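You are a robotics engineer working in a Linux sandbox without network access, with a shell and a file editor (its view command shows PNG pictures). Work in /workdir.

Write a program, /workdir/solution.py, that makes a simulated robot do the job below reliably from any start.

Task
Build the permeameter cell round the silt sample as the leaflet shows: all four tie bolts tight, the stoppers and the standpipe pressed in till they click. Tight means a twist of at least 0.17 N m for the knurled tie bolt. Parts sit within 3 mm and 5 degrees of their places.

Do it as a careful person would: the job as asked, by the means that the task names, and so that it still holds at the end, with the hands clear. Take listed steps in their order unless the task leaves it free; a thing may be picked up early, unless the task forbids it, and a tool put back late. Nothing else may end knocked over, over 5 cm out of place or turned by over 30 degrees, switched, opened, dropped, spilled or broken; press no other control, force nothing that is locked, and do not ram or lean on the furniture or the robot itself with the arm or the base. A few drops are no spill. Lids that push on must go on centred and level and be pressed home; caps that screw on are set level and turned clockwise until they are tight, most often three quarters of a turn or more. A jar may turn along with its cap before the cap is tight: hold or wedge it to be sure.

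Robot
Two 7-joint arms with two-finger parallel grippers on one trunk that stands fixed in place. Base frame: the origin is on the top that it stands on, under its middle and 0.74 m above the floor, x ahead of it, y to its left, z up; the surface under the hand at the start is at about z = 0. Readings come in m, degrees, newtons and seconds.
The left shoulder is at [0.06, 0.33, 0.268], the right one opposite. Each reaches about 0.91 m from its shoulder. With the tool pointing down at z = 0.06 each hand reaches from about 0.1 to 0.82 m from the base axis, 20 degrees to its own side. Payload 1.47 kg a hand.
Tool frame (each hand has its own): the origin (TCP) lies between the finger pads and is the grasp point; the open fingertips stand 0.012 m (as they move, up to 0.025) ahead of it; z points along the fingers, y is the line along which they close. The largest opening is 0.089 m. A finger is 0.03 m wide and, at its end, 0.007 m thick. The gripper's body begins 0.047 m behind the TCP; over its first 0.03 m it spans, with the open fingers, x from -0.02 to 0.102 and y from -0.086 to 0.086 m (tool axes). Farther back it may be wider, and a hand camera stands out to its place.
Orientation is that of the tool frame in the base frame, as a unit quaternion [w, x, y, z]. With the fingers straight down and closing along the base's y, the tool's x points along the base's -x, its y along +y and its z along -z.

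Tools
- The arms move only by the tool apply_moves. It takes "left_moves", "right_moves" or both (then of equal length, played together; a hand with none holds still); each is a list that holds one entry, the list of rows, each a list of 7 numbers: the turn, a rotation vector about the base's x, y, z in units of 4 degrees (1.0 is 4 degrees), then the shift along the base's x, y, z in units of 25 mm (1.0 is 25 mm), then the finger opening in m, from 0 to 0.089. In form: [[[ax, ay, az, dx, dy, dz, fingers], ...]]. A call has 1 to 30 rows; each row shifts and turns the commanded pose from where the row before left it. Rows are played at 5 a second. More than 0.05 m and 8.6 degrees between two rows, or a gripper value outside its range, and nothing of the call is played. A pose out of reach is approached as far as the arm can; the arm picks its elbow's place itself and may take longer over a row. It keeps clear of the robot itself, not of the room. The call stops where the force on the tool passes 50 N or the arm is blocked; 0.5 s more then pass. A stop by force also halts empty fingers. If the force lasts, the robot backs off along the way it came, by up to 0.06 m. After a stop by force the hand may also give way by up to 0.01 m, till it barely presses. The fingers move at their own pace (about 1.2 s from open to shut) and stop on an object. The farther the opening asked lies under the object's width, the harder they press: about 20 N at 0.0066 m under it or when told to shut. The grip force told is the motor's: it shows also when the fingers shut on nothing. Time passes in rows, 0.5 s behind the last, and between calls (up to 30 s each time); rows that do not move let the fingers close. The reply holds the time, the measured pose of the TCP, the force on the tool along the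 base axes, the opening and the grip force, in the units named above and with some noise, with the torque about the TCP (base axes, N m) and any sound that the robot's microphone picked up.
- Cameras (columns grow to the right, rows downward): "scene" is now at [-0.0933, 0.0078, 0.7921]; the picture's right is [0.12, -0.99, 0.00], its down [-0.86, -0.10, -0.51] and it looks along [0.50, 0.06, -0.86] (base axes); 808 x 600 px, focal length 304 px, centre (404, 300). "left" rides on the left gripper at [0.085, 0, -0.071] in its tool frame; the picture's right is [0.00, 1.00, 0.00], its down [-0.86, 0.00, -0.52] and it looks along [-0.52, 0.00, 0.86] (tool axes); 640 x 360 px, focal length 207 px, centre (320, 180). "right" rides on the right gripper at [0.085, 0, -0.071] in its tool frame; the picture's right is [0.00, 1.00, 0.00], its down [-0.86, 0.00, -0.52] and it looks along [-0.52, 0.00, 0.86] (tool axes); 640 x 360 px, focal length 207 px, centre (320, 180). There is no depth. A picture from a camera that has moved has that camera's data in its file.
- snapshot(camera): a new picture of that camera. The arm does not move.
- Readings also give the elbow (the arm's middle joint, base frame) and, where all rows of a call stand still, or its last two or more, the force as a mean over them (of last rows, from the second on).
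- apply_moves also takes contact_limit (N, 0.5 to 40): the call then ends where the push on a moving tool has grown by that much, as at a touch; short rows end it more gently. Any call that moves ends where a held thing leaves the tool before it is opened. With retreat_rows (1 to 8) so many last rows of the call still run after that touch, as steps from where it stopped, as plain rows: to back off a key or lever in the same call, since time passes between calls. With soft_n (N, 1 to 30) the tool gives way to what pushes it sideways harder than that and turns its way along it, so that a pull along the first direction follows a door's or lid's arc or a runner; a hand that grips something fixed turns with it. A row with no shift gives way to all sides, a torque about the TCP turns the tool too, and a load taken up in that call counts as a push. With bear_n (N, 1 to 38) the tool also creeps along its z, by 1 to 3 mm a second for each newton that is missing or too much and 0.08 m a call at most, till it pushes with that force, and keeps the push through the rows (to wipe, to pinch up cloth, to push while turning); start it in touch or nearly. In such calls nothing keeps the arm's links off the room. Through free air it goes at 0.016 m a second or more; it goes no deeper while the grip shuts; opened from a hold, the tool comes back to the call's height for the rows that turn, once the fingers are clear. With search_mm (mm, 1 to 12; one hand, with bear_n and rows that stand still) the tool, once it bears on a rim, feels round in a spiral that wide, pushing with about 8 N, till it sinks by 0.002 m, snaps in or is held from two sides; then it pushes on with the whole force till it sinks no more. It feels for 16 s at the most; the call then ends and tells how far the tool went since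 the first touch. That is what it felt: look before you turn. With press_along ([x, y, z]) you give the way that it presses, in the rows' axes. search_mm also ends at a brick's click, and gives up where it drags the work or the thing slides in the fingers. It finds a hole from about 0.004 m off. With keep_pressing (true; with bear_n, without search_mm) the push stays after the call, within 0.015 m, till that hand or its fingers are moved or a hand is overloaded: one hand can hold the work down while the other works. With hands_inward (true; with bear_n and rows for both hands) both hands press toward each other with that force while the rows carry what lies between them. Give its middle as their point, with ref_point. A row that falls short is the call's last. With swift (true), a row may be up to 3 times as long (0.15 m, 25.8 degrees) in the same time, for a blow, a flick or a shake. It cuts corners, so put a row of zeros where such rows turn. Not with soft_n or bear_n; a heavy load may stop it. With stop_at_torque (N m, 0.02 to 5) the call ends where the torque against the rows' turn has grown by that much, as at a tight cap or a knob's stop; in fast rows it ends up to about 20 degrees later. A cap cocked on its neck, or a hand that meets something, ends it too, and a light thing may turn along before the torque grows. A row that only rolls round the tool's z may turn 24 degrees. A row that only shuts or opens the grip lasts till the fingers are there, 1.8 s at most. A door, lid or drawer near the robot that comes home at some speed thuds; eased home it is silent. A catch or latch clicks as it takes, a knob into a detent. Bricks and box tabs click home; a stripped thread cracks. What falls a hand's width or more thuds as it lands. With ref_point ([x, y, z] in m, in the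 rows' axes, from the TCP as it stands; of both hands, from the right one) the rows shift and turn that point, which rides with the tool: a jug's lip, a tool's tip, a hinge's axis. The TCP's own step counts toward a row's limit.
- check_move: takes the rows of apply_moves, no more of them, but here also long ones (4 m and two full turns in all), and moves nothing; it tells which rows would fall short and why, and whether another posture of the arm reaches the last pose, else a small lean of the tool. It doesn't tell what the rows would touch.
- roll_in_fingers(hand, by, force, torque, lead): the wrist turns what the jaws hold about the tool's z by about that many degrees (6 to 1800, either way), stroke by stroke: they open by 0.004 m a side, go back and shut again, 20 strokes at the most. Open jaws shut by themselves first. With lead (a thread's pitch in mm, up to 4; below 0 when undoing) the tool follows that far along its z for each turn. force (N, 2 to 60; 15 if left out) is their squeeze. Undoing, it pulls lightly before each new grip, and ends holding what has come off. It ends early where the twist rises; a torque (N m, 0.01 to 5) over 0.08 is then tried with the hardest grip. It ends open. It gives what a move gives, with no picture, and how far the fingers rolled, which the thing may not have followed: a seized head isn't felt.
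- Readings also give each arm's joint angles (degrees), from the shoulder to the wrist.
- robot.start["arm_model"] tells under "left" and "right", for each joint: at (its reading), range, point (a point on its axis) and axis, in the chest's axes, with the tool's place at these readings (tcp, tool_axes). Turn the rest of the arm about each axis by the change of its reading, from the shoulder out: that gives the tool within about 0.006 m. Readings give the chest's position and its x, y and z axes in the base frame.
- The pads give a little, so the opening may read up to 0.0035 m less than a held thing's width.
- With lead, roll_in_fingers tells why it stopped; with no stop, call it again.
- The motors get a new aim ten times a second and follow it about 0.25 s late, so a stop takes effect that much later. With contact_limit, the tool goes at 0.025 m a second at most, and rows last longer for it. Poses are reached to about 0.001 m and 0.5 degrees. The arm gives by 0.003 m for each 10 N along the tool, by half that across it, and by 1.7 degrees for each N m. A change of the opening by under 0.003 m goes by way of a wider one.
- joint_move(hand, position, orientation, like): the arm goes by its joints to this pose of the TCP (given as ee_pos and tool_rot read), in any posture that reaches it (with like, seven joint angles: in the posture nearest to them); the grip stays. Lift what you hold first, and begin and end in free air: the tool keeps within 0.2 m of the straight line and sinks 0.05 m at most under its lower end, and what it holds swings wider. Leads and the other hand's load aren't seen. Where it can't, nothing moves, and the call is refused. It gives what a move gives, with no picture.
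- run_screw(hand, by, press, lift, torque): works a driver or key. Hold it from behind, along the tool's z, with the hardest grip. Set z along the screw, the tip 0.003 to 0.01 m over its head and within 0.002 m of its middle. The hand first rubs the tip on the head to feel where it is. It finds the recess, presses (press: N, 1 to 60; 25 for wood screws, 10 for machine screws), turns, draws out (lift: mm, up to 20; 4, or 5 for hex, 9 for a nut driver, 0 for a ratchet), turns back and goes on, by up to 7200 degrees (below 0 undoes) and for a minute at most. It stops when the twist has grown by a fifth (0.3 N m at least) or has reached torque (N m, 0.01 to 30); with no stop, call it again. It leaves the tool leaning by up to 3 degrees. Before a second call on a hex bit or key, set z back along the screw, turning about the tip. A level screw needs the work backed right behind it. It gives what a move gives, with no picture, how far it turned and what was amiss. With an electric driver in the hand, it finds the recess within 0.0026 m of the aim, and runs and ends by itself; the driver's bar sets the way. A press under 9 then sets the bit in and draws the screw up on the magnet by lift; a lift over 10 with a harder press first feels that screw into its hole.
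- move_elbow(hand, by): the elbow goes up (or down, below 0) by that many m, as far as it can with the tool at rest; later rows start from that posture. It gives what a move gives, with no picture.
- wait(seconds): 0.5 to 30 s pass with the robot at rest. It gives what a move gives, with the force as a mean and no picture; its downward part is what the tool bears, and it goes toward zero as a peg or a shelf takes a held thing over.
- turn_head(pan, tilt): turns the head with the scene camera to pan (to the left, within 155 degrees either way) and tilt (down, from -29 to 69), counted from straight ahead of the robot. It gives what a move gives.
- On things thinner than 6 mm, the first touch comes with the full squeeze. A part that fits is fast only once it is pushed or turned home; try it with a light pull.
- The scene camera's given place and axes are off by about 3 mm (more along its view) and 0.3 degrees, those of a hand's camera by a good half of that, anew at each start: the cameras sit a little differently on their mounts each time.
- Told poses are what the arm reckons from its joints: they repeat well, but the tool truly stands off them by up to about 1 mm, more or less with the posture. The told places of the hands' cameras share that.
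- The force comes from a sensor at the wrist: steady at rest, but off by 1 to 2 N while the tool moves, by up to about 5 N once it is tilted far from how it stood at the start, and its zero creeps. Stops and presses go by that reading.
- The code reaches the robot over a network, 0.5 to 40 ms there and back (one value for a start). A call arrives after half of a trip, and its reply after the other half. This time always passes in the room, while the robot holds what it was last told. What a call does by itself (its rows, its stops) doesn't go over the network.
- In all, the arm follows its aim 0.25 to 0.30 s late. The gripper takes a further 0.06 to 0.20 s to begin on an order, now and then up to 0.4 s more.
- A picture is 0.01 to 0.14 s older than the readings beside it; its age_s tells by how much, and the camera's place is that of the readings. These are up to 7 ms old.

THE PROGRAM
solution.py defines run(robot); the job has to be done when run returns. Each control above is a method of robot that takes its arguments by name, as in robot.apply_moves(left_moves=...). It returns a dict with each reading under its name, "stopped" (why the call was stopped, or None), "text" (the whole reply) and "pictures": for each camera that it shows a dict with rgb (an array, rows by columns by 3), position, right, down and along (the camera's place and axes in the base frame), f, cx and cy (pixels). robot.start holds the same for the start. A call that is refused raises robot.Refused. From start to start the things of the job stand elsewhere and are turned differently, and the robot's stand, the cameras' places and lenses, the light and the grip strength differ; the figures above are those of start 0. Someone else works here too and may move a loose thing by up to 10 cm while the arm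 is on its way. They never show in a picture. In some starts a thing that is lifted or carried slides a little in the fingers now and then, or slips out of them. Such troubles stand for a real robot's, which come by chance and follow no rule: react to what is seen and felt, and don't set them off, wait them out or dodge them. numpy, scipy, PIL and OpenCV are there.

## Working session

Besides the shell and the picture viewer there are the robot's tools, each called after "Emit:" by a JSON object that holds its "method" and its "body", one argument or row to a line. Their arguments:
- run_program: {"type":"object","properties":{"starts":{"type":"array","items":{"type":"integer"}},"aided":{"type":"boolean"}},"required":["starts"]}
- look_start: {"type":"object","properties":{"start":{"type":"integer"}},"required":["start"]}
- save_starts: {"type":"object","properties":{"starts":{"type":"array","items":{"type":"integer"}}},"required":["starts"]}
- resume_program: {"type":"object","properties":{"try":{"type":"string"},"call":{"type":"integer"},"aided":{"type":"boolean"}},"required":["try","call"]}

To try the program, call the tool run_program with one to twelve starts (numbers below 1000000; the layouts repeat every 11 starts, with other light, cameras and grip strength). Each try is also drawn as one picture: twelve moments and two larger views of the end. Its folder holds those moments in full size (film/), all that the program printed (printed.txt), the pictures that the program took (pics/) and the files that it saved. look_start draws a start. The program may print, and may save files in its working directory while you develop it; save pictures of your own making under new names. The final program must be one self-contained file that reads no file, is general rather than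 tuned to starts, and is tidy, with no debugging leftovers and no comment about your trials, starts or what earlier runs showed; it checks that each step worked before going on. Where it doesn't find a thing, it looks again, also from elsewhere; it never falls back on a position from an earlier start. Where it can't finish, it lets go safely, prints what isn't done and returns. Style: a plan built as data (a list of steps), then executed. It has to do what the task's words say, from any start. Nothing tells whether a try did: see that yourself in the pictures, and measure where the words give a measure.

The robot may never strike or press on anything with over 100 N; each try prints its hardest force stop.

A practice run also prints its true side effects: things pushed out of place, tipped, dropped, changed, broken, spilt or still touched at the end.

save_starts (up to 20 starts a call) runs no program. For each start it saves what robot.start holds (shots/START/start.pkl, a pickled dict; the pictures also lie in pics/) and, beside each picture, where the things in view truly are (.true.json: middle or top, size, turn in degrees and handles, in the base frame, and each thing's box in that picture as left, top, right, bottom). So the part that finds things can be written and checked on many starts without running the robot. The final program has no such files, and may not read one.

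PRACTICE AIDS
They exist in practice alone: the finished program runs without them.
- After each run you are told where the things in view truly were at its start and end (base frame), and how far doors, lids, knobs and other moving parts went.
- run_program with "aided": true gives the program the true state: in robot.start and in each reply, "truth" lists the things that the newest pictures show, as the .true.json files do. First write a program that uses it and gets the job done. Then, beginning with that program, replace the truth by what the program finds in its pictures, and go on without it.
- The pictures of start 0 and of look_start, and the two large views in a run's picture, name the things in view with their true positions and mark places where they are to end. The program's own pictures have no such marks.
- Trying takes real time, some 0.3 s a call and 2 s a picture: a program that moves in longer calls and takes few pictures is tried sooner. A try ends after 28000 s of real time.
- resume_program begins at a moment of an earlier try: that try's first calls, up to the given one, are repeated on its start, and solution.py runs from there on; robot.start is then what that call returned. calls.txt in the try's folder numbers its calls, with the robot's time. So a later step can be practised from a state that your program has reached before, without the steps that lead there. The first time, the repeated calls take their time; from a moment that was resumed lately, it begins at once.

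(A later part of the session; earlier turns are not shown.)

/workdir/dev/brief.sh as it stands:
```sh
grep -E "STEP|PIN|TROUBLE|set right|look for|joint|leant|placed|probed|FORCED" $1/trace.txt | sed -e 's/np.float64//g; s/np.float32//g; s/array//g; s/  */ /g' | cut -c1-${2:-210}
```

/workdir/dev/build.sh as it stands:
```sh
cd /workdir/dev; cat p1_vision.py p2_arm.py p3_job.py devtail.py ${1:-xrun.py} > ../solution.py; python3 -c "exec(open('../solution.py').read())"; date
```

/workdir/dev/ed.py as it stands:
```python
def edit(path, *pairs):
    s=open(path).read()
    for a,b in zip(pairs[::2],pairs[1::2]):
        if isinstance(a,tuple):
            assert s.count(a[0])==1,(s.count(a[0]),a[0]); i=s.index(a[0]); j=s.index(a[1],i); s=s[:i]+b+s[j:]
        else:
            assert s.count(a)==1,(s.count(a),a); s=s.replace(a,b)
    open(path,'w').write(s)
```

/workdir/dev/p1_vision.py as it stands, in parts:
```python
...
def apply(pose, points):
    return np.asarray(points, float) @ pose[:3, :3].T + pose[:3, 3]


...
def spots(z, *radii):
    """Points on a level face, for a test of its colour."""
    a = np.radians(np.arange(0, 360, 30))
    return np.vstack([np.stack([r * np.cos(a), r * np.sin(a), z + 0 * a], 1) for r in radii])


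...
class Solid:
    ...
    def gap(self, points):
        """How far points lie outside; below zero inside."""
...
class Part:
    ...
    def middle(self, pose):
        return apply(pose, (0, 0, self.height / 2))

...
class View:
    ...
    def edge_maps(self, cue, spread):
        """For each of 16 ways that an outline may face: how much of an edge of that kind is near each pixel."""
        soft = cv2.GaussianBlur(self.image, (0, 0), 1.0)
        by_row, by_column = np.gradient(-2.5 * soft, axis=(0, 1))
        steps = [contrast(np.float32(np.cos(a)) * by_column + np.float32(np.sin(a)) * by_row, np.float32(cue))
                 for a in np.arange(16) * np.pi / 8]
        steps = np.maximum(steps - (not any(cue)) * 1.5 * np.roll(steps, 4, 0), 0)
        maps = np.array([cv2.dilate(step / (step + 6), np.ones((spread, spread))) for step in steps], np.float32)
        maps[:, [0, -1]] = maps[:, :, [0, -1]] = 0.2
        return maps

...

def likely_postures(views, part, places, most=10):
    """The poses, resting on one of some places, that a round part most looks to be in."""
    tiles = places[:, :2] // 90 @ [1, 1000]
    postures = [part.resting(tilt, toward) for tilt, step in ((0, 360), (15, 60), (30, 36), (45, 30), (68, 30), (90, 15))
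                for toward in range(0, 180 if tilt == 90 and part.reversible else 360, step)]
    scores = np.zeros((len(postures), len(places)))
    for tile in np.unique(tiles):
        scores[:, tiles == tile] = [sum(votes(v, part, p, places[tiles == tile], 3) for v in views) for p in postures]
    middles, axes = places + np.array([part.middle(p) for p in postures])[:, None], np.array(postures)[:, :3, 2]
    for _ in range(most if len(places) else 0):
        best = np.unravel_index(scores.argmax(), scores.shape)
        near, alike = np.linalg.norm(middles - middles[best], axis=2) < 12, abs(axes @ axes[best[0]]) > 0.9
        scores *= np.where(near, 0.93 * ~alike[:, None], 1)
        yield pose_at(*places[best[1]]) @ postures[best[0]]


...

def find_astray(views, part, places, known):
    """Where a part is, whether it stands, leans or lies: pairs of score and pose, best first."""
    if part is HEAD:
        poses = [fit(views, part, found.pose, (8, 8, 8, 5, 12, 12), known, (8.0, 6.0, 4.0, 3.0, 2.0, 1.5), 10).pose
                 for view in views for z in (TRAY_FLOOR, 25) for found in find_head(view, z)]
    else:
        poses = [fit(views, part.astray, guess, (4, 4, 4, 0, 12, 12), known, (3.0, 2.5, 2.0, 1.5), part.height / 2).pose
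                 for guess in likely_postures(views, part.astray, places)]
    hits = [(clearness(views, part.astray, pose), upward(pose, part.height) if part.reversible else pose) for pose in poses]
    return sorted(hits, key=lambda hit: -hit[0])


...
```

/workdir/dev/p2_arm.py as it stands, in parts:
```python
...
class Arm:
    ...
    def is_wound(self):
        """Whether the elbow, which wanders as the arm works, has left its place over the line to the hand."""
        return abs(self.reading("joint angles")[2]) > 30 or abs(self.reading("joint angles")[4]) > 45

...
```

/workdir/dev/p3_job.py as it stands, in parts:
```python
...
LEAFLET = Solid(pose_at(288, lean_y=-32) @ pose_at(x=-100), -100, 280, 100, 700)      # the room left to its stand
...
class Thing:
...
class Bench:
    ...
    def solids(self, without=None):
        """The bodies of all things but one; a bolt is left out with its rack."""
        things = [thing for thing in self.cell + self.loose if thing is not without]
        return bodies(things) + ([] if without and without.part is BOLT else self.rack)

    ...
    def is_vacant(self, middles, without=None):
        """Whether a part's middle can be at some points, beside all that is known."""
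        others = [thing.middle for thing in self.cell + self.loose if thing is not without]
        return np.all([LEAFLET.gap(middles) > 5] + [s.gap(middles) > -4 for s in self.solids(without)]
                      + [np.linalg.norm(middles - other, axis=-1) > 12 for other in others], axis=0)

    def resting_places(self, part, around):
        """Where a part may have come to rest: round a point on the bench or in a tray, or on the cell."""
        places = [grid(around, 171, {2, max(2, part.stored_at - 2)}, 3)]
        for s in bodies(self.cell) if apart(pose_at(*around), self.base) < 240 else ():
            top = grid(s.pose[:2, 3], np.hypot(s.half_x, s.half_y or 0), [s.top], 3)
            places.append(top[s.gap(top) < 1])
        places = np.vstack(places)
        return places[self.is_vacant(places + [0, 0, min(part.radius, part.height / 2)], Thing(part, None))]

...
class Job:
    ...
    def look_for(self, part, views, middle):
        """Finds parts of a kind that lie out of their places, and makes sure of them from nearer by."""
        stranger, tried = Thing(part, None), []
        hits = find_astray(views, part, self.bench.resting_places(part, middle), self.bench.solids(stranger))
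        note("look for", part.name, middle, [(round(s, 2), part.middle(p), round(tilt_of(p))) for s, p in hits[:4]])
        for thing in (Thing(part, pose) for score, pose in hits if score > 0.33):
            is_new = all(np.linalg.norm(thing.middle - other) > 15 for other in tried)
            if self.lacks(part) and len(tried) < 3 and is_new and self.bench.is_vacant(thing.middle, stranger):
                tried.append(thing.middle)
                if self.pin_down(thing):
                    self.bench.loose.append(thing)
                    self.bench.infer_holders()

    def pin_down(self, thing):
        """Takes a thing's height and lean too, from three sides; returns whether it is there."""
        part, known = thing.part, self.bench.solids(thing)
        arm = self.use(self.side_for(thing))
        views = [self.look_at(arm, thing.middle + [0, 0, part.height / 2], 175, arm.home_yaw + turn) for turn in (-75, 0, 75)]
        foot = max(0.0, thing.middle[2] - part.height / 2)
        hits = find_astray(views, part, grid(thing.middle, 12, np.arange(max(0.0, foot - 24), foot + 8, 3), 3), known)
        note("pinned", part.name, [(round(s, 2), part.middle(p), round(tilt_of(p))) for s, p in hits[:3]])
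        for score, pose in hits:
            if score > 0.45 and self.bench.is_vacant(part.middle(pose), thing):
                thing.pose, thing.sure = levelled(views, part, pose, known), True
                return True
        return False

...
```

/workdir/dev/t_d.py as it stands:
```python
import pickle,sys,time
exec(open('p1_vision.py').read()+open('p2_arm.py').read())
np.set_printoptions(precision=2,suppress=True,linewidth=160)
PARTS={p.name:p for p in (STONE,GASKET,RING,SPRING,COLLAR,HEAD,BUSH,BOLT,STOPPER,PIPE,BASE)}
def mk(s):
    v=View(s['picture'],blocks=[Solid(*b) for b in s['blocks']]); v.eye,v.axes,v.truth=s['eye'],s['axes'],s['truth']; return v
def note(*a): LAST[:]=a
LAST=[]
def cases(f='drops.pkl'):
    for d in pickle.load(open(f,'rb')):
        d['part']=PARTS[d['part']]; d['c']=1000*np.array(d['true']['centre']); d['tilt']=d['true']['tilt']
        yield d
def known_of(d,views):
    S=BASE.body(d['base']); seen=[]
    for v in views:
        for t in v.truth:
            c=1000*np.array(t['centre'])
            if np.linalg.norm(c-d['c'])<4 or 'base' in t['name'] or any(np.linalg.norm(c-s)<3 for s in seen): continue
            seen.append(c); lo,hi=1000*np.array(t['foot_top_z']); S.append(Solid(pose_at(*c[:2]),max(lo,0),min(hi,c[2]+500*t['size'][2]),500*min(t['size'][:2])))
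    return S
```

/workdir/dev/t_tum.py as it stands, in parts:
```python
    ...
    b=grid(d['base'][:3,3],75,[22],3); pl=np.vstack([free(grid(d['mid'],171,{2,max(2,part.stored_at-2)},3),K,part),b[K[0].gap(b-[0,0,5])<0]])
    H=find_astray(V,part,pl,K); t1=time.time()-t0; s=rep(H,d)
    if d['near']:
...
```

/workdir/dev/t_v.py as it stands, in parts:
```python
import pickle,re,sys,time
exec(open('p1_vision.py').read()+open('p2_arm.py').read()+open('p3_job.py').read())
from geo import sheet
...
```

```bash
cd /workdir/dev; cat > e3.py <<'E'
from ed import edit
edit('p1_vision.py',
'''        by_row, by_column = np.gradient(''','''        soft[..., :3] += 3.5 * (not any(cue)) * (soft[..., :3] - soft[..., :3].mean(2, keepdims=True))      # faint tints count
        by_row, by_column = np.gradient(''',
'def likely_postures(views, part, places, most=10):','def likely_postures(views, part, places, most):',
'def find_astray(views, part, places, known):','def find_astray(views, part, places, known, guesses=10):',
'likely_postures(views, part.astray, places)]','likely_postures(views, part.astray, places, guesses)]')
edit('p3_job.py',
'''    def resting_places(self, part, around):''','''    def has_room(self, thing, pose):
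        """Whether a thing can be in a pose, without reaching into anything that is known."""
        part = thing.part
        core = apply(pose, np.vstack([spots(share * part.height, 0.7 * part.solids[-1].half_x) for share in (0.2, 0.8)]))
        return self.is_vacant(part.middle(pose), thing) and all(s.gap(core).min() > -3 for s in [*self.solids(thing), LEAFLET])

    def resting_places(self, part, around):''',
'''        stranger, tried = Thing(part, None), []
        hits = find_astray(views, part, self.bench.resting_places(part, middle), self.bench.solids(stranger))
''','''        known, tried = self.bench.solids(Thing(part, None)), []
        hits = find_astray(views, part, self.bench.resting_places(part, middle), known, 40)
''',
'self.bench.is_vacant(thing.middle, stranger)','self.bench.has_room(thing, thing.pose)',
'score > 0.45 and self.bench.is_vacant(part.middle(pose), thing)','score > 0.47 and self.bench.has_room(thing, pose)')
E
python3 e3.py; sed -i 's/H=find_astray(V,part,pl,K);/H=find_astray(V,part,pl,K,40);/; s/,K,6)/,K)/' t_tum.py; python3 t_tum.py ring > o1.txt & cd ../runs; sh ../dev/brief.sh 021_start22 170 | grep -v -E "STEP|FORCED|placed|TROUBLE forced" | sed 's/{.position.*//' ; wait; cat ../dev/o1.txt
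```

```text
4 t15 r joint 
 # probed porous stone False -2.3
 # TROUBLE the porous stone is not on its seat
 # look for porous stone [480.36 -87.81] [((0.62), ([ 512.71, -150.85, 25.74]), 22), ((0.62), ([ 512.76, -150.75, 26.35]), 34), ((0.61), ([ 512.84, -150.51, 28.52]), 9), 
 # PIN True [ 512.26 -150.01 25.97] 25 true (([ 512., -151., 28.]), 0)
 # look for rubber gasket [ 507.65 -255.65] [((0.79), ([ 505.82, -388.94, 12.69]), 2), ((0.6), ([ 520.81, -278.33, 13.21]), 14), ((0.6), ([ 520.81, -278.18, 13.09]), 15),
 # PIN True [ 520.56 -278.35 13.74] 16 true (([ 521., -279., 14.]), 16)
 # probed rubber gasket True 0.6
 # look for sample ring [ 453.53 -195.89] [((0.75), ([ 441.35, -240.5 , 32.1 ]), 4), ((0.69), ([ 436.88, -241.38, 31.6 ]), 16), ((0.65), ([ 439.72, -246.27, 32.13]), 16),
 # PIN True [ 442.46 -239.57 32. ] 0 true (([ 442., -240., 32.]), 0)
 # TROUBLE the fingers met something on their way round the porous stone
 # PIN True [ 512.19 -150.39 26.13] 19 true (([ 512., -151., 28.]), 0)
 # set right [ 434.07 -278.1 ] 0.0 [ 438.69 -283.38 37.84 -172.5 0. 0. ] 0.025
 # PIN True [ 433.77 -283.81 10.5 ] 0 true (([ 433., -284., 11.]), 0)
 # set right [ 434.07 -278.1 ] 0.0 [ 429.88 -255.88 41.57 -172.5 0. 0. ] 0.025
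 # PIN True [ 432.72 -278.41 6.5 ] 0 true (([ 433., -279., 7.]), 0)
 # look for rubber gasket [ 445.74 -227.41] [((0.87), ([ 432.23, -277.85, 5.58]), 1), ((0.87), ([ 432.2 , -277.86, 5.48]), 1), ((0.84), ([ 431.81, -277.79, 4.48]), 7), ((
 # PIN True [ 432.23 -277.7 6.5 ] 0 true (([ 432., -278., 7.]), 0)
 # probed rubber gasket True 0.5
 # look for cell spring [ 441.37 -293.41] [((0.74), ([ 433.18, -332.76, 21.92]), 2), ((0.71), ([ 433.62, -331.84, 22.47]), 3), ((0.7), ([ 430.81, -333.23, 22.07]), 14), (
 # PIN True [ 432.7 -332.53 21. ] 0 true (([ 432., -333., 21.]), 0)
 # look for cell collar [ 415.76 -205.68] [((0.38), ([464.06, -74.16, 66.48]), 47), ((0.36), ([473.89, -60.83, 55.85]), 50), ((0.36), ([474.36, -56.95, 49.44]), 44), ((0.
 # PIN False [473.89 -60.83 55.85] 50 true (([ 417., -191., 30.]), 17)
323 t623 r joint 
 # PIN False [474.21 -53.3 36.91] 65 true (([ 417., -191., 30.]), 17)
 # look for cell collar [ 470. -367.67] [((0.5), ([ 418.45, -190.39, 28.53]), 22), ((0.4), ([ 415.51, -193.57, 27.68]), 82), ((0.39), ([ 306.28, -242.82, 42.98]), 59), ((
 # PIN True [ 416.94 -190.28 28.68] 17 true (([ 417., -191., 30.]), 17)
 # set right [ 434.07 -278.1 ] 0.0 [ 441.62 -278.74 50.15 -172.5 0. 0. ] 0.025
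 # PIN True [ 430.78 -278.36 26. ] 0 true (([ 431., -279., 26.]), 0)
 # look for head plate [561.16 120.24] [((0.7), ([565.25, 132.69, 25.61]), 6), ((0.7), ([565.25, 132.69, 25.61]), 6), ((0.7), ([565.25, 132.69, 25.61]), 6), ((0.7), ([565
 # PIN True [564.99 132.53 25.31] 6 true (([565., 132., 25.]), 6)
 # set right [583.55 177.56] 0.0 [583.53 177.14 42.64 269.96 0. 0. ] 0.8496216288384011
 # PIN True [583.31 177.22 22. ] 0 true (([583., 177., 23.]), 0)
517 t967 l joint 
 # probed tie bolt True 0.1
544 t1037 l joint 
549 t1052 l joint 
 # probed tie bolt True 0.2
30 e ring [ 435. -249.   37.] 11 | rank 0 s 0.80 err 0.2 tilt 11 false 0.55 [ 419. -265.   31.] || rank 0 s 0.77 err 1.9 tilt 12 2.7s 13s
30 spring [ 440. -302.   21.] 90 | rank 0 s 0.66 err 1.2 tilt 85 false 0.39 [284. -71.  21.] || rank 0 s 0.58 err 1.6 tilt 90 false 0.30 [ 443. -312.   39.] 2.2s 8s
33 e ring [ 448. -295.   32.] 0 | rank 0 s 0.82 err 1.5 tilt  1 false 0.53 [ 429. -306.   43.] || rank 0 s 0.82 err 1.3 tilt  0 2.7s 13s
33 spring [ 429. -251.   21.] 90 | rank 0 s 0.67 err 2.0 tilt 81 false 0.41 [ 478. -157.   43.] || rank 0 s 0.59 err 1.8 tilt 89 2.1s 9s
35 e ring [ 467. -175.   27.] 90 | rank 0 s 0.69 err 1.0 tilt 90 false 0.46 [ 359. -238.   15.] || rank 0 s 0.74 err 0.5 tilt 90 2.4s 13s
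35 spring [ 435. -358.   21.] 0 | rank 0 s 0.82 err 1.7 tilt  3 false 0.40 [288. -53.  21.] || rank 0 s 0.83 err 0.7 tilt  2 2.3s 9s
36 e ring [ 474. -121.   31.] 90 | rank 0 s 0.71 err 2.5 tilt 87 false 0.46 [372. -96.  23.] || rank 0 s 0.79 err 0.7 tilt 89 false 0.35 [ 484. -128.   50.] 2.4s 12s
36 spring [616. -32.  17.] 0 | rank 1 s 0.45 err 1.6 tilt  4 false 0.46 [435. -25.  27.] || rank 0 s 0.74 err 0.8 tilt  0 2.0s 8s
38 e ring [445.  61.  34.] 16 | rank 0 s 0.65 err 1.2 tilt 15 false 0.46 [359.  12.  29.] || rank 0 s 0.71 err 1.1 tilt 15 false 0.31 [458.  64.  54.] 2.6s 13s
38 spring [466. 178.  40.] 81 | rank 0 s 0.74 err 1.1 tilt 84 false 0.47 [497. 108.  37.] || rank 0 s 0.74 err 1.4 tilt 84 false 0.49 [460. 171.  19.] 2.0s 8s
39 e ring [331.  -1.  27.] 90 | rank 0 s 0.57 err 1.7 tilt 89 false 0.47 [ 361. -122.   19.] || rank 0 s 0.74 err 0.6 tilt 90 false 0.28 [339.  -7.  45.] 2.8s 13s
39 spring [ 457. -139.   21.] 0 | rank 0 s 0.82 err 1.8 tilt  3 false 0.55 [ 285. -139.   26.] || rank 0 s 0.82 err 0.6 tilt  2 2.4s 8s
40 e ring [ 427. -189.   36.] 23 | rank 0 s 0.70 err 5.9 tilt 16 false 0.49 [ 407. -180.   40.] || rank 0 s 0.77 err 1.2 tilt 23 2.8s 12s
42 e ring [ 419. -184.   35.] 18 | rank 0 s 0.64 err 4.8 tilt 16 false 0.44 [ 397. -177.   38.] || rank 0 s 0.73 err 1.2 tilt 18 2.7s 12s
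42 spring [ 423. -253.   21.] 0 | rank 0 s 0.71 err 3.2 tilt 15 false 0.33 [ 440. -100.   37.] || rank 0 s 0.71 err 0.9 tilt  2 2.1s 8s
```

```bash
cd /workdir/runs; sh ../dev/brief.sh 021_start30 150 | grep -v -E "STEP|FORCED|placed|TROUBLE forced" | sed 's/{.position.*//'; sed -n '/STEP put in bolt 1/,/STEP put in bolt 2/p' 021_start22/trace.txt | sed 's/{.position.*}//' | cut -c1-170
```

```text
 # look for rubber gasket [470. 195.46] [((0.4), ([302. , 255.46, 39. ]), 90), ((0.36), ([323. , 204.46, 24.27]), 45), ((0.35), ([339.42, 159.54, 29.4
 # PIN False [302. 255.46 39. ] 90 true (([ 510., -301., 15.]), 0)
 # PIN False [323. 204.46 24.27] 45 true (([ 510., -301., 15.]), 0)
 # PIN False [339.42 159.54 29.44] 68 true (([ 510., -301., 15.]), 0)
 # look for rubber gasket [ 470. -364.54] [((0.58), ([ 512.58, -404.54, 12.77]), 4), ((0.5), ([ 509.73, -300.06, 13.79]), 1), ((0.49), ([ 509.72, -300
 # PIN True [ 509.17 -300.2 14.5 ] 0 true (([ 510., -301., 15.]), 0)
 # look for porous stone [ 518.84 -191.33] [((0.73), ([ 534.57, -214.03, 13.33]), 18), ((0.73), ([ 534.99, -214.09, 13.72]), 21), ((0.73), ([ 534.65, 
 # PIN True [ 533.41 -214.58 10.5 ] 0 true (([ 535., -214., 13.]), 18)
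 # probed porous stone True -0.2
 # probed rubber gasket True -0.2
 # look for sample ring [ 435.38 -220.38] [((0.75), ([ 429.06, -265.59, 31.75]), 5), ((0.67), ([ 424.6 , -266.19, 32.6 ]), 17), ((0.65), ([ 432.19, -2
 # PIN True [ 430.61 -264.55 32. ] 0 true (([ 431., -265., 32.]), 0)
 # TROUBLE the right hand did not arrive (stopped in row 7 (right hand): the held thing left the tool; the commanded pose is now the measured one)
 # look for sample ring [ 437.79 -197.91] [((0.72), ([ 429.81, -264.53, 31.73]), 1), ((0.67), ([ 424.49, -270.8 , 31.09]), 19), ((0.65), ([ 431.82, -2
 # PIN True [ 429.39 -264.35 32. ] 0 true (([ 430., -265., 32.]), 0)
 # look for porous stone [ 519.42 -242.72] [((0.78), ([ 518.06, -245.72, 14.68]), 15), ((0.78), ([ 518.03, -245.64, 14.3 ]), 16), ((0.78), ([ 517.9 , 
 # PIN True [ 517.6 -245.27 14.13] 13 true (([ 518., -246., 15.]), 12)
 # set right [ 428.54 -303.11] 0.0 [ 436.42 -300.97 36.15 -172.5 0. 0. ] 0.025
 # PIN True [ 426.82 -301.03 10.5 ] 0 true (([ 427., -302., 11.]), 0)
 # PIN True [ 517.16 -401.96 14.5 ] 0 true (([ 518., -403., 15.]), 0)
 # look for rubber gasket [ 481.52 -247.29] [((0.76), ([ 485.1 , -245.73, 10.13]), 13), ((0.76), ([ 485.1 , -245.73, 10.14]), 13), ((0.76), ([ 485.01,
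 # PIN True [ 484.36 -245.45 10.19] 10 true (([ 485., -246., 11.]), 10)
 # set right [ 428.54 -303.11] 0.0 [ 425.87 -281.42 35.18 -172.5 0. 0. ] 0.025
 # PIN True [ 428.45 -304.16 6.5 ] 0 true (([ 429., -305., 7.]), 0)
 # probed rubber gasket True -0.3
 # PIN True [ 435.59 -400.71 21. ] 0 true (([ 436., -401., 21.]), 0)
 # look for cell spring [ 442.07 -249.76] [((0.68), ([ 441.12, -246.77, 24.14]), 20), ((0.67), ([ 442.56, -246.95, 25.54]), 19), ((0.58), ([ 441.35, -
 # PIN True [ 441.27 -247.04 24.98] 17 true (([ 442., -248., 24.]), 12)
 # set right [ 428.54 -303.11] 0.0 [ 422.44 -303.44 42.77 -172.5 0. 0. ] 0.025
 # PIN True [ 424.98 -303.65 21. ] 0 true (([ 426., -304., 21.]), 0)
 # probed cell spring True -0.4
 # probed cell spring True -0.6
 # probed cell spring True -0.4
 # PIN True [ 356.3 -350.27 26. ] 0 true (([ 357., -351., 26.]), 0)
 # look for cell collar [ 418.47 -169.94] [((0.61), ([ 482.34, -279.99, 33.24]), 90), ((0.44), ([ 279.82, -145. , 36.98]), 63), ((0.42), ([444.1 , -74
 # PIN True [ 481.59 -279.72 31.96] 90 true (([ 482., -281., 33.]), 90)
 # set right [ 591.35 -402.07] 58.7839724922359 [ 585.83 -403.71 42.45 -165. 15.21 -56.78] 0.1
448 t910 r joint 
 # PIN True [ 574.97 -407.98 26.67] 11 true (([ 572., -409., 26.]), 180)
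 # set right [ 428.54 -303.11] 0.0 [ 435.65 -302.23 45.29 -172.5 0. 0. ] 0.025
 # PIN True [ 426.01 -302.56 26. ] 0 true (([ 427., -303., 26.]), 180)
 # look for head plate [545.07 184. ] [((0.66), ([560.25, 224.68, 23.56]), 0), ((0.66), ([560.25, 224.68, 23.56]), 0), ((0.66), ([560.25, 224.68, 23.5
 # PIN True [559.88 224.48 22. ] 0 true (([560., 225., 23.]), 0)
607 t1172 l joint 
612 t1187 l joint 
617 t1202 l joint 
622 t1217 l joint 
 # probed tie bolt True -0.3
630 t1237 l joint 
 # probed tie bolt True 0.1
   # STEP put in bolt 1
499 t934 l apply 13  [357.0, 147.5, 216.5, 217.5, 7.1, -9.5] F [-0.3, -0.6, -0.4] Tz 0.0 w 37.2 g 0.1 
500 snap left pic 145
   # close look tie bolt 0.64 [359.56 150.99   4.     0.  ] 1.2 (array([356.65, 147.9 , 161.35, 217.5 ,   7.31,  -9.52]), np.float64(0.325))
501 t935 l apply 1  [355.6, 147.7, 184.5, 217.5, 7.2, -9.3] F [-0.4, -0.8, -0.6] Tz 0.01 w 37.2 g 0.1 
502 t936 l apply 5 {'contact_limit': 4} [355.6, 147.7, 161.1, 217.5, 7.2, -9.3] F [-0.1, -0.8, -0.3] Tz 0.01 w 37.2 g 0.0 
503 t938 l apply 1  [355.7, 147.7, 161.1, 217.5, 7.2, -9.3] F [-0.3, -0.7, 0.0] Tz 0.02 w 24.8 g 27.3 
504 snap left pic 146
   # taken [  27.06   -0.   -154.83   -0.02   -0.    -11.76] 24.8 shown -0.2
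505 t939 l apply 3  [355.4, 147.6, 186.1, 217.5, 7.1, -9.5] F [-0.1, -0.6, -1.3] Tz 0.02 w 24.8 g 27.3 
506 t943 l apply 15  [430.9, -54.4, 326.9, 187.8, 1.4, -11.5] F [-0.2, -0.5, -1.3] Tz 0.03 w 24.8 g 27.3 
507 snap left pic 147
   # slid 0.1
   # cell head plate [481.37 -87.84 130.8  106.96] [ 0.08 -0.09  0.    0.02] 0.95 0.72
508 t944 l apply 1  [431.0, -54.8, 321.3, 187.5, 1.3, -11.5] F [-0.3, -0.2, -1.1] Tz 0.01 w 24.8 g 27.0 
509 t945 l apply 1  [430.9, -54.8, 321.3, 187.5, 1.3, -11.5] F [-0.3, -0.7, -1.4] Tz 0.03 w 24.8 g 26.9 
510 t945 l apply 1  [430.8, -53.6, 321.0, 187.5, 1.3, -11.5] F [-0.2, -0.9, -1.0] Tz 0.03 w 24.8 g 27.6 
   # lined up [  0.03   0.26 133.09]
511 t952 l apply 28 {'contact_limit': 2.5} [429.9, -54.3, 187.8, 187.4, 1.3, -11.5] F [-0.5, -0.9, -0.3] Tz 0.02 w 24.8 g 26.4 stopped in row 28 (left hand): the force on
   # lowered True -0.1 [-0.5 -0.9 -0.3]
512 t953 l apply 1  [429.9, -54.3, 187.8, 187.4, 1.3, -11.5] F [-0.2, -0.5, -0.5] Tz 0.03 w 37.6 g 0.1 
   # STEP start bolt 1
513 t954 l apply 4  [436.3, -53.3, 217.2, 187.5, -0.1, 0.1] F [0.4, 0.2, 0.0] Tz 0.02 w 37.6 g 0.0 
514 t956 l apply 6 {'contact_limit': 5} [435.6, -53.4, 188.6, 187.5, -0.0, 0.1] F [-0.1, -0.7, -0.3] Tz 0.01 w 37.6 g 0.0 
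515 t961 l apply 20  [435.8, -53.5, 186.9, 343.9, 0.0, 0.2] F [-0.2, -0.1, -0.4] Tz 0.01 w 31.6 g 0.1 
516 t962 l apply 2  [435.6, -52.7, 262.7, 343.8, -0.1, 0.0] F [-0.3, -0.6, -1.1] Tz 0.01 w 31.6 g 0.0 
517 t967 l joint   [435.9, -53.1, 263.0, 180.0, -0.1, 0.2] F [-0.1, -0.4, -0.6] Tz 0.02 w 31.6 g 0.1 
518 t968 l apply 4  [434.7, -53.7, 215.8, 180.0, 0.1, -0.2] F [-0.2, -0.3, -0.3] Tz 0.01 w 36.4 g 0.1 
519 t970 l apply 6 {'contact_limit': 5} [435.1, -54.3, 187.0, 180.0, 0.1, -0.2] F [-0.3, -0.4, -0.4] Tz 0.01 w 36.4 g 0.1 
520 t976 l apply 21  [435.9, -53.7, 185.8, 345.9, -0.2, 0.0] F [-0.6, 0.0, -0.6] Tz 0.0 w 31.6 g 0.0 
521 t983 l apply 29  [435.4, -53.6, 186.3, 341.8, -0.1, 0.0] F [-0.2, -0.6, -0.3] Tz 0.0 w 31.6 g 0.0 
522 t991 l apply 29  [435.0, -53.9, 185.1, 341.2, 0.1, -0.1] F [-0.5, -0.2, -0.3] Tz 0.01 w 31.6 g 0.0 
523 t999 l apply 29  [435.3, -53.5, 184.1, 341.5, -0.0, -0.1] F [-0.5, -0.4, -0.7] Tz 0.01 w 31.6 g 0.0 
524 t1001 l apply 6  [435.3, -53.4, 212.5, 341.5, 0.1, 0.1] F [-0.6, -0.5, -0.1] Tz 0.01 w 3.2 g 0.0 
525 t1003 l apply 4 {'contact_limit': 2.5} [435.4, -53.7, 199.4, 341.5, 0.1, 0.1] F [-0.5, 0.1, 0.1] Tz 0.02 w 2.9 g 0.1 stopped in row 4 (left hand): the force on the to
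526 t1003 l apply 1  [435.7, -53.8, 211.7, 341.5, 0.1, 0.1] F [-0.3, -0.3, -0.4] Tz -0.01 w 3.2 g 0.0 
   # probed tie bolt True 0.1
   # STEP put in bolt 2
```

```bash
cd /workdir/dev; sed -i 's/abs(self.reading("joint angles")\[2\]) > 30 or/abs(self.reading("joint angles")[2]) > 40 or/' p2_arm.py; grep -A12 "PIN True \[ 424.98" ../runs/021_start30/trace.txt >/dev/null; grep "placed cell spring" ../runs/021_start30/trace.txt; sh build.sh
```

```text
   # placed cell spring [-1.27  0.22 -0.    0.  ] 0.36 1.0
   # placed cell spring [ 1.11  0.5  -0.    0.  ] 0.38 1.0
   # placed cell spring [ 1.03  0.13 -0.    0.  ] 0.47 1.0
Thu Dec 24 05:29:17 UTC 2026
```

Emit:
{"method": "run_program", "body": {
  "starts": [44,45,46,47,48,49,50,51,52,53,54,55],
  "aided": true
}}

```text
start 44: the program ran to its end; ended at 1071 s after 423 calls; force stops 0; side effects: none; picture: runs/022_start44/film.png
truly, at the start (base frame, m): permeameter base middle [0.477, -0.078, 0.017], turned 107.0 degrees; porous stone middle [0.592, -0.291, 0.011], turned 85.0 degrees; rubber gasket middle [0.514, -0.285, 0.015], turned 85.0 degrees; sample ring middle [0.433, -0.278, 0.032], turned 85.0 degrees; porous stone middle [0.584, -0.395, 0.011], turned 85.0 degrees; rubber gasket middle [0.506, -0.389, 0.015], turned 85.0 degrees; cell spring middle [0.424, -0.382, 0.021], turned 85.0 degrees; cell collar middle [0.351, -0.324, 0.026], turned 85.0 degrees; cell head plate middle [0.583, 0.177, 0.023], turned 90.0 degrees; bolt bush middle [0.493, 0.096, 0.013], turned 90.0 degrees; bolt bush middle [0.493, 0.15, 0.013], turned 90.0 degrees; bolt bush middle [0.493, 0.204, 0.013], turned 90.0 degrees; bolt bush middle [0.493, 0.258, 0.013], turned 90.0 degrees;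 knurled tie bolt middle [0.359, 0.097, 0.078], turned 90.0 degrees; knurled tie bolt middle [0.359, 0.151, 0.078], turned 90.0 degrees; knurled tie bolt middle [0.359, 0.205, 0.078], turned 90.0 degrees
truly, at the end (base frame, m): permeameter base middle [0.477, -0.077, 0.017], turned 107.0 degrees; rubber gasket middle [0.481, -0.088, 0.027], turned -60.0 degrees; sample ring middle [0.48, -0.087, 0.058], turned 107.0 degrees; porous stone middle [0.479, -0.087, 0.088], turned 86.0 degrees; rubber gasket middle [0.479, -0.087, 0.088], turned 4.0 degrees; cell collar middle [0.48, -0.087, 0.113], turned 86.0 degrees; cell head plate middle [0.48, -0.088, 0.148], turned -73.0 degrees; bolt bush middle [0.434, -0.054, 0.146], turned 87.0 degrees; bolt bush middle [0.526, -0.122, 0.146], turned 86.0 degrees; bolt bush middle [0.461, -0.142, 0.146], turned 132.0 degrees; bolt bush middle [0.499, -0.034, 0.146], turned 104.0 degrees; knurled tie bolt middle [0.434, -0.054, 0.099], turned 31.0 degrees; knurled tie bolt middle [0.526, -0.122, 0.099], turned 107.0 degrees; knurled tie bolt middle [0.461, -0.142, 0.099], turned 35.0 degrees; knurled tie bolt middle [0.499, -0.034, 0.099], turned 23.0 degrees; bleed stopper middle [0.487, -0.111, 0.171], turned 43.0 degrees
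The cell is built.

start 45: the program ran to its end; ended at 990 s after 429 calls; force stops 0; side effects: none; picture: runs/022_start45/film.png
truly, at the start (base frame, m): permeameter base middle [0.515, -0.032, 0.017], turned 64.0 degrees; porous stone middle [0.594, -0.262, 0.011], turned 87.0 degrees; rubber gasket middle [0.516, -0.258, 0.015], turned 87.0 degrees; sample ring middle [0.434, -0.254, 0.032], turned 87.0 degrees; porous stone middle [0.589, -0.366, 0.011], turned 87.0 degrees; rubber gasket middle [0.511, -0.362, 0.015], turned 87.0 degrees; cell spring middle [0.429, -0.358, 0.021], turned 87.0 degrees; cell collar middle [0.354, -0.302, 0.026], turned 87.0 degrees; cell head plate middle [0.575, 0.238, 0.023], turned 88.0 degrees; bolt bush middle [0.483, 0.16, 0.013], turned 88.0 degrees; bolt bush middle [0.485, 0.214, 0.013], turned 88.0 degrees; bolt bush middle [0.486, 0.268, 0.013], turned 88.0 degrees; bolt bush middle [0.488, 0.322, 0.013], turned 88.0 degrees; knurled tie bolt middle [0.349, 0.164, 0.078], turned 88.0 degrees; knurled tie bolt middle [0.351, 0.218, 0.078], turned 88.0 degrees; knurled tie bolt middle [0.352, 0.272, 0.078], turned 88.0 degrees
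truly, at the end (base frame, m): permeameter base middle [0.515, -0.032, 0.017], turned 64.0 degrees; rubber gasket middle [0.509, -0.041, 0.027], turned 51.0 degrees; sample ring middle [0.51, -0.042, 0.058], turned 64.0 degrees; porous stone middle [0.51, -0.041, 0.088], turned 86.0 degrees; rubber gasket middle [0.51, -0.041, 0.088], turned 6.0 degrees; cell collar middle [0.511, -0.042, 0.113], turned 86.0 degrees; cell head plate middle [0.511, -0.042, 0.148], turned 64.0 degrees; bolt bush middle [0.521, -0.098, 0.146], turned 42.0 degrees; bolt bush middle [0.5, 0.014, 0.147], turned 42.0 degrees; bolt bush middle [0.46, -0.068, 0.146], turned 87.0 degrees; knurled tie bolt middle [0.521, -0.098, 0.099], turned -101.0 degrees; knurled tie bolt middle [0.5, 0.015, 0.099], turned 74.0 degrees; knurled tie bolt middle [0.561, -0.015, 0.099], turned 21.0 degrees; knurled tie bolt middle [0.459, -0.068, 0.099], turned -1.0 degrees; bleed stopper middle [0.522, -0.02, 0.171], turned 110.0 degrees; bleed stopper middle [0.501, -0.064, 0.171], turned 73.0 degrees
The cell is built.

start 46: the program ran to its end; ended at 1109 s after 430 calls; force stops 0; side effects: none; picture: runs/022_start46/film.png
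truly, at the start (base frame, m): permeameter base middle [0.511, -0.05, 0.017], turned 60.0 degrees; porous stone middle [0.595, -0.308, 0.011], turned 84.0 degrees; rubber gasket middle [0.518, -0.299, 0.015], turned 84.0 degrees; sample ring middle [0.436, -0.29, 0.032], turned 84.0 degrees; porous stone middle [0.584, -0.411, 0.011], turned 84.0 degrees; rubber gasket middle [0.506, -0.403, 0.015], turned 84.0 degrees; cell spring middle [0.425, -0.394, 0.021], turned 84.0 degrees; cell collar middle [0.353, -0.334, 0.026], turned 84.0 degrees; cell head plate middle [0.575, 0.259, 0.023], turned 84.0 degrees; bolt bush middle [0.477, 0.188, 0.013], turned 84.0 degrees; bolt bush middle [0.483, 0.241, 0.013], turned 84.0 degrees; bolt bush middle [0.488, 0.295, 0.013], turned 84.0 degrees; bolt bush middle [0.494, 0.349, 0.013], turned 84.0 degrees; knurled tie bolt middle [0.344, 0.201, 0.078], turned 84.0 degrees; knurled tie bolt middle [0.35, 0.255, 0.078], turned 84.0 degrees; knurled tie bolt middle [0.355, 0.309, 0.078], turned 84.0 degrees
truly, at the end (base frame, m): permeameter base middle [0.511, -0.05, 0.017], turned 60.0 degrees; rubber gasket middle [0.505, -0.059, 0.027], turned -32.0 degrees; sample ring middle [0.506, -0.059, 0.058], turned 60.0 degrees; porous stone middle [0.505, -0.059, 0.088], turned 84.0 degrees; rubber gasket middle [0.506, -0.058, 0.088], turned 3.0 degrees; cell collar middle [0.505, -0.059, 0.113], turned 83.0 degrees; cell head plate middle [0.505, -0.058, 0.148], turned 59.0 degrees; bolt bush middle [0.511, -0.116, 0.146], turned 37.0 degrees; bolt bush middle [0.558, -0.037, 0.146], turned 82.0 degrees; bolt bush middle [0.453, -0.081, 0.146], turned 82.0 degrees; knurled tie bolt middle [0.511, -0.116, 0.099],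 turned -63.0 degrees; knurled tie bolt middle [0.499, -0.002, 0.099], turned -33.0 degrees; knurled tie bolt middle [0.558, -0.036, 0.099], turned -15.0 degrees; knurled tie bolt middle [0.453, -0.082, 0.099], turned -175.0 degrees; bleed stopper middle [0.517, -0.038, 0.171], turned 98.0 degrees; bleed stopper middle [0.493, -0.079, 0.171], turned 159.0 degrees
The cell is built.

start 47: the program ran to its end; ended at 1062 s after 441 calls; force stops 0; side effects: none; picture: runs/022_start47/film.png
truly, at the start (base frame, m): permeameter base middle [0.468, 0.097, 0.017], turned 86.0 degrees; porous stone middle [0.593, -0.153, 0.011], turned 87.0 degrees; rubber gasket middle [0.515, -0.149, 0.015], turned 87.0 degrees; sample ring middle [0.433, -0.144, 0.032], turned 87.0 degrees; porous stone middle [0.587, -0.257, 0.011], turned 87.0 degrees; rubber gasket middle [0.509, -0.253, 0.015], turned 87.0 degrees; cell spring middle [0.427, -0.248, 0.021], turned 87.0 degrees; cell collar middle [0.352, -0.192, 0.026], turned 87.0 degrees; cell head plate middle [0.569, 0.345, 0.023], turned 90.0 degrees; bolt bush middle [0.479, 0.264, 0.013], turned 90.0 degrees; bolt bush middle [0.479, 0.318, 0.013], turned 90.0 degrees; bolt bush middle [0.479, 0.372, 0.013], turned 90.0 degrees; bolt bush middle [0.479, 0.426, 0.013], turned 90.0 degrees; knurled tie bolt middle [0.345, 0.264, 0.078], turned 90.0 degrees; knurled tie bolt middle [0.345, 0.318, 0.078], turned 90.0 degrees; knurled tie bolt middle [0.345, 0.372, 0.078], turned 90.0 degrees
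truly, at the end (base frame, m): permeameter base middle [0.468, 0.097, 0.017], turned 86.0 degrees; rubber gasket middle [0.467, 0.085, 0.027], turned 75.0 degrees; sample ring middle [0.467, 0.085, 0.058], turned 86.0 degrees; porous stone middle [0.467, 0.086, 0.088], turned 87.0 degrees; rubber gasket middle [0.467, 0.086, 0.088], turned 8.0 degrees; cell collar middle [0.468, 0.086, 0.113], turned 87.0 degrees; cell head plate middle [0.468, 0.085, 0.148], turned 87.0 degrees; bolt bush middle [0.498, 0.037, 0.146], turned 65.0 degrees; bolt bush middle [0.436, 0.133, 0.146], turned 65.0 degrees; bolt bush middle [0.504, 0.129, 0.146], turned 95.0 degrees; bolt bush middle [0.431, 0.042, 0.146], turned 110.0 degrees; knurled tie bolt middle [0.436, 0.134, 0.099], turned 27.0 degrees; knurled tie bolt middle [0.504, 0.129, 0.099], turned -5.0 degrees; knurled tie bolt middle [0.43, 0.042, 0.099], turned -168.0 degrees; knurled tie bolt middle [0.498, 0.037, 0.099], turned 109.0 degrees; bleed stopper middle [0.469, 0.109, 0.171], turned 135.0 degrees
The cell is built.

start 48: the program ran to its end; ended at 1011 s after 435 calls; force stops 0; side effects: none; picture: runs/022_start48/film.png
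truly, at the start (base frame, m): permeameter base middle [0.405, -0.064, 0.017], turned 85.0 degrees; porous stone middle [0.588, -0.244, 0.011], turned 91.0 degrees; rubber gasket middle [0.51, -0.246, 0.015], turned 91.0 degrees; sample ring middle [0.428, -0.248, 0.032], turned 91.0 degrees; porous stone middle [0.591, -0.348, 0.011], turned 91.0 degrees; rubber gasket middle [0.513, -0.35, 0.015], turned 91.0 degrees; cell spring middle [0.431, -0.352, 0.021], turned 91.0 degrees; cell collar middle [0.352, -0.302, 0.026], turned 91.0 degrees; cell head plate middle [0.585, 0.193, 0.023], turned 90.0 degrees; bolt bush middle [0.495, 0.112, 0.013], turned 90.0 degrees; bolt bush middle [0.495, 0.166, 0.013], turned 90.0 degrees; bolt bush middle [0.494, 0.22, 0.013], turned 90.0 degrees; bolt bush middle [0.494, 0.274, 0.013], turned 90.0 degrees; knurled tie bolt middle [0.361, 0.111, 0.078], turned 90.0 degrees; knurled tie bolt middle [0.361, 0.165, 0.078], turned 90.0 degrees; knurled tie bolt middle [0.36, 0.219, 0.078], turned 90.0 degrees
truly, at the end (base frame, m): permeameter base middle [0.405, -0.064, 0.017], turned 86.0 degrees; rubber gasket middle [0.405, -0.074, 0.027], turned 65.0 degrees; sample ring middle [0.403, -0.075, 0.058], turned 86.0 degrees; porous stone middle [0.403, -0.074, 0.088], turned 91.0 degrees; rubber gasket middle [0.403, -0.074, 0.088], turned 6.0 degrees; cell collar middle [0.403, -0.074, 0.113], turned 92.0 degrees; cell head plate middle [0.404, -0.074, 0.148], turned 86.0 degrees; bolt bush middle [0.373, -0.027, 0.146], turned 66.0 degrees; bolt bush middle [0.434, -0.123, 0.146], turned 43.0 degrees; bolt bush middle [0.366, -0.118, 0.146], turned 111.0 degrees; bolt bush middle [0.441, -0.031, 0.146], turned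 109.0 degrees; knurled tie bolt middle [0.373, -0.026, 0.099], turned 5.0 degrees; knurled tie bolt middle [0.434, -0.123, 0.099], turned 51.0 degrees; knurled tie bolt middle [0.366, -0.118, 0.099], turned -2.0 degrees; knurled tie bolt middle [0.441, -0.032, 0.099], turned 5.0 degrees; bleed stopper middle [0.402, -0.098, 0.171], turned 23.0 degrees
The cell is built.

start 49: the program ran to its end; ended at 1169 s after 482 calls; force stops 0; side effects: none; picture: runs/022_start49/film.png
truly, at the start (base frame, m): permeameter base middle [0.473, 0.179, 0.017], turned 102.0 degrees; porous stone middle [0.577, -0.027, 0.011], turned 91.0 degrees; rubber gasket middle [0.499, -0.028, 0.015], turned 91.0 degrees; sample ring middle [0.417, -0.029, 0.032], turned 91.0 degrees; porous stone middle [0.578, -0.131, 0.011], turned 91.0 degrees; rubber gasket middle [0.5, -0.132, 0.015], turned 91.0 degrees; cell spring middle [0.418, -0.133, 0.021], turned 91.0 degrees; cell collar middle [0.339, -0.082, 0.026], turned 91.0 degrees; cell head plate middle [0.567, 0.419, 0.023], turned 91.0 degrees; bolt bush middle [0.478, 0.336, 0.013], turned 91.0 degrees; bolt bush middle [0.477, 0.39, 0.013], turned 91.0 degrees; bolt bush middle [0.476, 0.444, 0.013], turned 91.0 degrees; knurled tie bolt middle [0.344, 0.334, 0.078], turned 91.0 degrees; knurled tie bolt middle [0.343, 0.388, 0.078], turned 91.0 degrees; knurled tie bolt middle [0.342, 0.442, 0.078], turned 91.0 degrees; knurled tie bolt middle [0.341, 0.496, 0.078], turned 91.0 degrees
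truly, at the end (base frame, m): permeameter base middle [0.473, 0.179, 0.017], turned 102.0 degrees; rubber gasket middle [0.476, 0.168, 0.027], turned -59.0 degrees; sample ring middle [0.475, 0.167, 0.058], turned 102.0 degrees; porous stone middle [0.475, 0.167, 0.088], turned -11.0 degrees; rubber gasket middle [0.475, 0.168, 0.088], turned -36.0 degrees; cell collar middle [0.476, 0.167, 0.113], turned 90.0 degrees; cell head plate middle [0.475, 0.168, 0.148], turned -78.0 degrees; bolt bush middle [0.518, 0.13, 0.146], turned 79.0 degrees; bolt bush middle [0.433, 0.206, 0.146], turned 79.0 degrees; bolt bush middle [0.499, 0.22, 0.146], turned 113.0 degrees; bolt bush middle [0.451, 0.116, 0.146], turned 122.0 degrees; knurled tie bolt middle [0.451, 0.116, 0.099], turned -149.0 degrees; knurled tie bolt middle [0.499, 0.22, 0.099], turned 148.0 degrees; knurled tie bolt middle [0.518, 0.13, 0.099], turned 175.0 degrees; knurled tie bolt middle [0.432, 0.206, 0.099], turned 165.0 degrees; bleed stopper middle [0.47, 0.191, 0.171], turned 151.0 degrees
lay the upper stone: the fingers did not get the porous stone
lay the upper stone: the porous stone is not where it was
The cell is built.

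start 50: the program ran to its end; ended at 965 s after 415 calls; force stops 0; side effects: none; picture: runs/022_start50/film.png
truly, at the start (base frame, m): permeameter base middle [0.492, 0.056, 0.017], turned 57.0 degrees; porous stone middle [0.598, -0.169, 0.011], turned 89.0 degrees; rubber gasket middle [0.52, -0.168, 0.015], turned 89.0 degrees; sample ring middle [0.438, -0.167, 0.032], turned 89.0 degrees; porous stone middle [0.596, -0.273, 0.011], turned 89.0 degrees; rubber gasket middle [0.518, -0.272, 0.015], turned 89.0 degrees; cell spring middle [0.436, -0.271, 0.021], turned 89.0 degrees; cell collar middle [0.359, -0.217, 0.026], turned 89.0 degrees; cell head plate middle [0.576, 0.368, 0.023], turned 86.0 degrees; bolt bush middle [0.481, 0.293, 0.013], turned 86.0 degrees; bolt bush middle [0.484, 0.347, 0.013], turned 86.0 degrees; bolt bush middle [0.488, 0.401, 0.013], turned 86.0 degrees; bolt bush middle [0.492, 0.455, 0.013], turned 86.0 degrees; knurled tie bolt middle [0.347, 0.302, 0.078], turned 86.0 degrees; knurled tie bolt middle [0.351, 0.356, 0.078], turned 86.0 degrees; knurled tie bolt middle [0.354, 0.41, 0.078], turned 86.0 degrees
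truly, at the end (base frame, m): permeameter base middle [0.492, 0.056, 0.017], turned 57.0 degrees; rubber gasket middle [0.486, 0.047, 0.027], turned 64.0 degrees; sample ring middle [0.486, 0.047, 0.058], turned 54.0 degrees; porous stone middle [0.486, 0.048, 0.088], turned 88.0 degrees; rubber gasket middle [0.486, 0.047, 0.088], turned 4.0 degrees; cell collar middle [0.486, 0.047, 0.113], turned 89.0 degrees; cell head plate middle [0.486, 0.046, 0.148], turned 57.0 degrees; bolt bush middle [0.489, -0.011, 0.146], turned 34.0 degrees; bolt bush middle [0.483, 0.103, 0.146], turned 168.0 degrees; bolt bush middle [0.539, 0.066, 0.146], turned 82.0 degrees; bolt bush middle [0.432, 0.026, 0.146], turned 83.0 degrees; knurled tie bolt middle [0.539, 0.066, 0.099], turned -6.0 degrees; knurled tie bolt middle [0.432, 0.027, 0.099], turned -176.0 degrees; knurled tie bolt middle [0.489, -0.011, 0.099], turned 84.0 degrees; knurled tie bolt middle [0.482, 0.103, 0.099], turned 158.0 degrees; bleed stopper middle [0.499, 0.067, 0.171], turned -11.0 degrees
The cell is built.

start 51: the simulator could not run this start; take another

start 52: the program ran to its end; ended at 1160 s after 459 calls; force stops 2, the hardest at 50 N; side effects: none; picture: runs/022_start52/film.png
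truly, at the start (base frame, m): permeameter base middle [0.453, -0.074, 0.017], turned 71.0 degrees; porous stone middle [0.588, -0.299, 0.011], turned 91.0 degrees; rubber gasket middle [0.51, -0.301, 0.015], turned 91.0 degrees; sample ring middle [0.428, -0.303, 0.032], turned 91.0 degrees; porous stone middle [0.591, -0.403, 0.011], turned 91.0 degrees; rubber gasket middle [0.513, -0.405, 0.015], turned 91.0 degrees; cell spring middle [0.431, -0.407, 0.021], turned 91.0 degrees; cell collar middle [0.352, -0.357, 0.026], turned 91.0 degrees; cell head plate middle [0.575, 0.265, 0.023], turned 89.0 degrees; bolt bush middle [0.483, 0.186, 0.013], turned 89.0 degrees; bolt bush middle [0.484, 0.24, 0.013], turned 89.0 degrees; bolt bush middle [0.485, 0.294, 0.013], turned 89.0 degrees; bolt bush middle [0.487, 0.348, 0.013], turned 89.0 degrees; knurled tie bolt middle [0.349, 0.189, 0.078], turned 89.0 degrees; knurled tie bolt middle [0.35, 0.243, 0.078], turned 89.0 degrees; knurled tie bolt middle [0.351, 0.297, 0.078], turned 89.0 degrees
truly, at the end (base frame, m): permeameter base middle [0.453, -0.074, 0.017], turned 71.0 degrees; rubber gasket middle [0.45, -0.084, 0.027], turned 59.0 degrees; sample ring middle [0.45, -0.084, 0.058], turned 71.0 degrees; porous stone middle [0.45, -0.083, 0.088], turned 91.0 degrees; rubber gasket middle [0.449, -0.084, 0.088], turned 7.0 degrees; cell collar middle [0.45, -0.084, 0.113], turned 91.0 degrees; cell head plate middle [0.45, -0.084, 0.148], turned 70.0 degrees; bolt bush middle [0.466, -0.139, 0.146], turned 49.0 degrees; bolt bush middle [0.433, -0.03, 0.146], turned 47.0 degrees; bolt bush middle [0.497, -0.052, 0.146], turned 93.0 degrees; bolt bush middle [0.402, -0.116, 0.146], turned 89.0 degrees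; knurled tie bolt middle [0.467, -0.139, 0.099], turned -35.0 degrees; knurled tie bolt middle [0.432, -0.03, 0.099], turned 163.0 degrees; knurled tie bolt middle [0.497, -0.052, 0.099], turned 19.0 degrees; knurled tie bolt middle [0.402, -0.117, 0.099], turned 168.0 degrees; bleed stopper middle [0.458, -0.061, 0.171], turned 104.0 degrees
press in the standpipe: the left hand did not arrive (out of reach)
press in the standpipe: the left hand did not arrive (stopped in row 8 (left hand): the force on the tool passed its limit at 50 N (the readings are from after the stop); the commanded pose is now the measured one)
press in the standpipe: the left hand did not arrive (stopped in row 2 (left hand): the force on the tool passed its limit at 50 N (the readings are from after the stop); the commanded pose is now the measured one)
press in the standpipe: the fingers met something on their way round the standpipe
press in the standpipe: the fingers met something on their way round the standpipe
Not done: press in the standpipe

start 53: the simulator could not run this start; take another

start 54: the simulator could not run this start; take another

start 55: the program ran to its end; ended at 1138 s after 481 calls; force stops 0; side effects: none; picture: runs/022_start55/film.png
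truly, at the start (base frame, m): permeameter base middle [0.477, -0.078, 0.017], turned 107.0 degrees; porous stone middle [0.592, -0.291, 0.011], turned 85.0 degrees; rubber gasket middle [0.514, -0.285, 0.015], turned 85.0 degrees; sample ring middle [0.433, -0.278, 0.032], turned 85.0 degrees; porous stone middle [0.584, -0.395, 0.011], turned 85.0 degrees; rubber gasket middle [0.506, -0.389, 0.015], turned 85.0 degrees; cell spring middle [0.424, -0.382, 0.021], turned 85.0 degrees; cell collar middle [0.351, -0.324, 0.026], turned 85.0 degrees; cell head plate middle [0.583, 0.177, 0.023], turned 90.0 degrees; bolt bush middle [0.493, 0.096, 0.013], turned 90.0 degrees; bolt bush middle [0.493, 0.15, 0.013], turned 90.0 degrees; bolt bush middle [0.493, 0.204, 0.013], turned 90.0 degrees; bolt bush middle [0.493, 0.258, 0.013], turned 90.0 degrees; knurled tie bolt middle [0.359, 0.097, 0.078], turned 90.0 degrees; knurled tie bolt middle [0.359, 0.151, 0.078], turned 90.0 degrees; knurled tie bolt middle [0.359, 0.205, 0.078], turned 90.0 degrees
truly, at the end (base frame, m): permeameter base middle [0.477, -0.078, 0.017], turned 106.0 degrees; rubber gasket middle [0.48, -0.088, 0.027], turned 91.0 degrees; sample ring middle [0.48, -0.09, 0.058], turned 106.0 degrees; porous stone middle [0.48, -0.09, 0.088], turned 85.0 degrees; rubber gasket middle [0.48, -0.089, 0.088], turned 13.0 degrees; cell collar middle [0.481, -0.09, 0.113], turned 85.0 degrees; cell head plate middle [0.481, -0.089, 0.148], turned -73.0 degrees; bolt bush middle [0.435, -0.054, 0.146], turned 83.0 degrees; bolt bush middle [0.526, -0.124, 0.146], turned 67.0 degrees; bolt bush middle [0.461, -0.143, 0.146], turned 167.0 degrees; bolt bush middle [0.5, -0.035, 0.146], turned 83.0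 degrees; knurled tie bolt middle [0.435, -0.054, 0.099], turned 70.0 degrees; knurled tie bolt middle [0.526, -0.123, 0.099], turned 66.0 degrees; knurled tie bolt middle [0.461, -0.142, 0.099], turned 10.0 degrees; knurled tie bolt middle [0.5, -0.035, 0.099], turned 39.0 degrees; bleed stopper middle [0.487, -0.112, 0.171], turned 30.0 degrees
stand the spring: the cell spring is not where it was
start bolt 2: the stroke was stopped (stopped in row 20 (left hand): the arm was blocked (upper arm on something outside); the commanded pose is now the measured one)
The cell is built.
```

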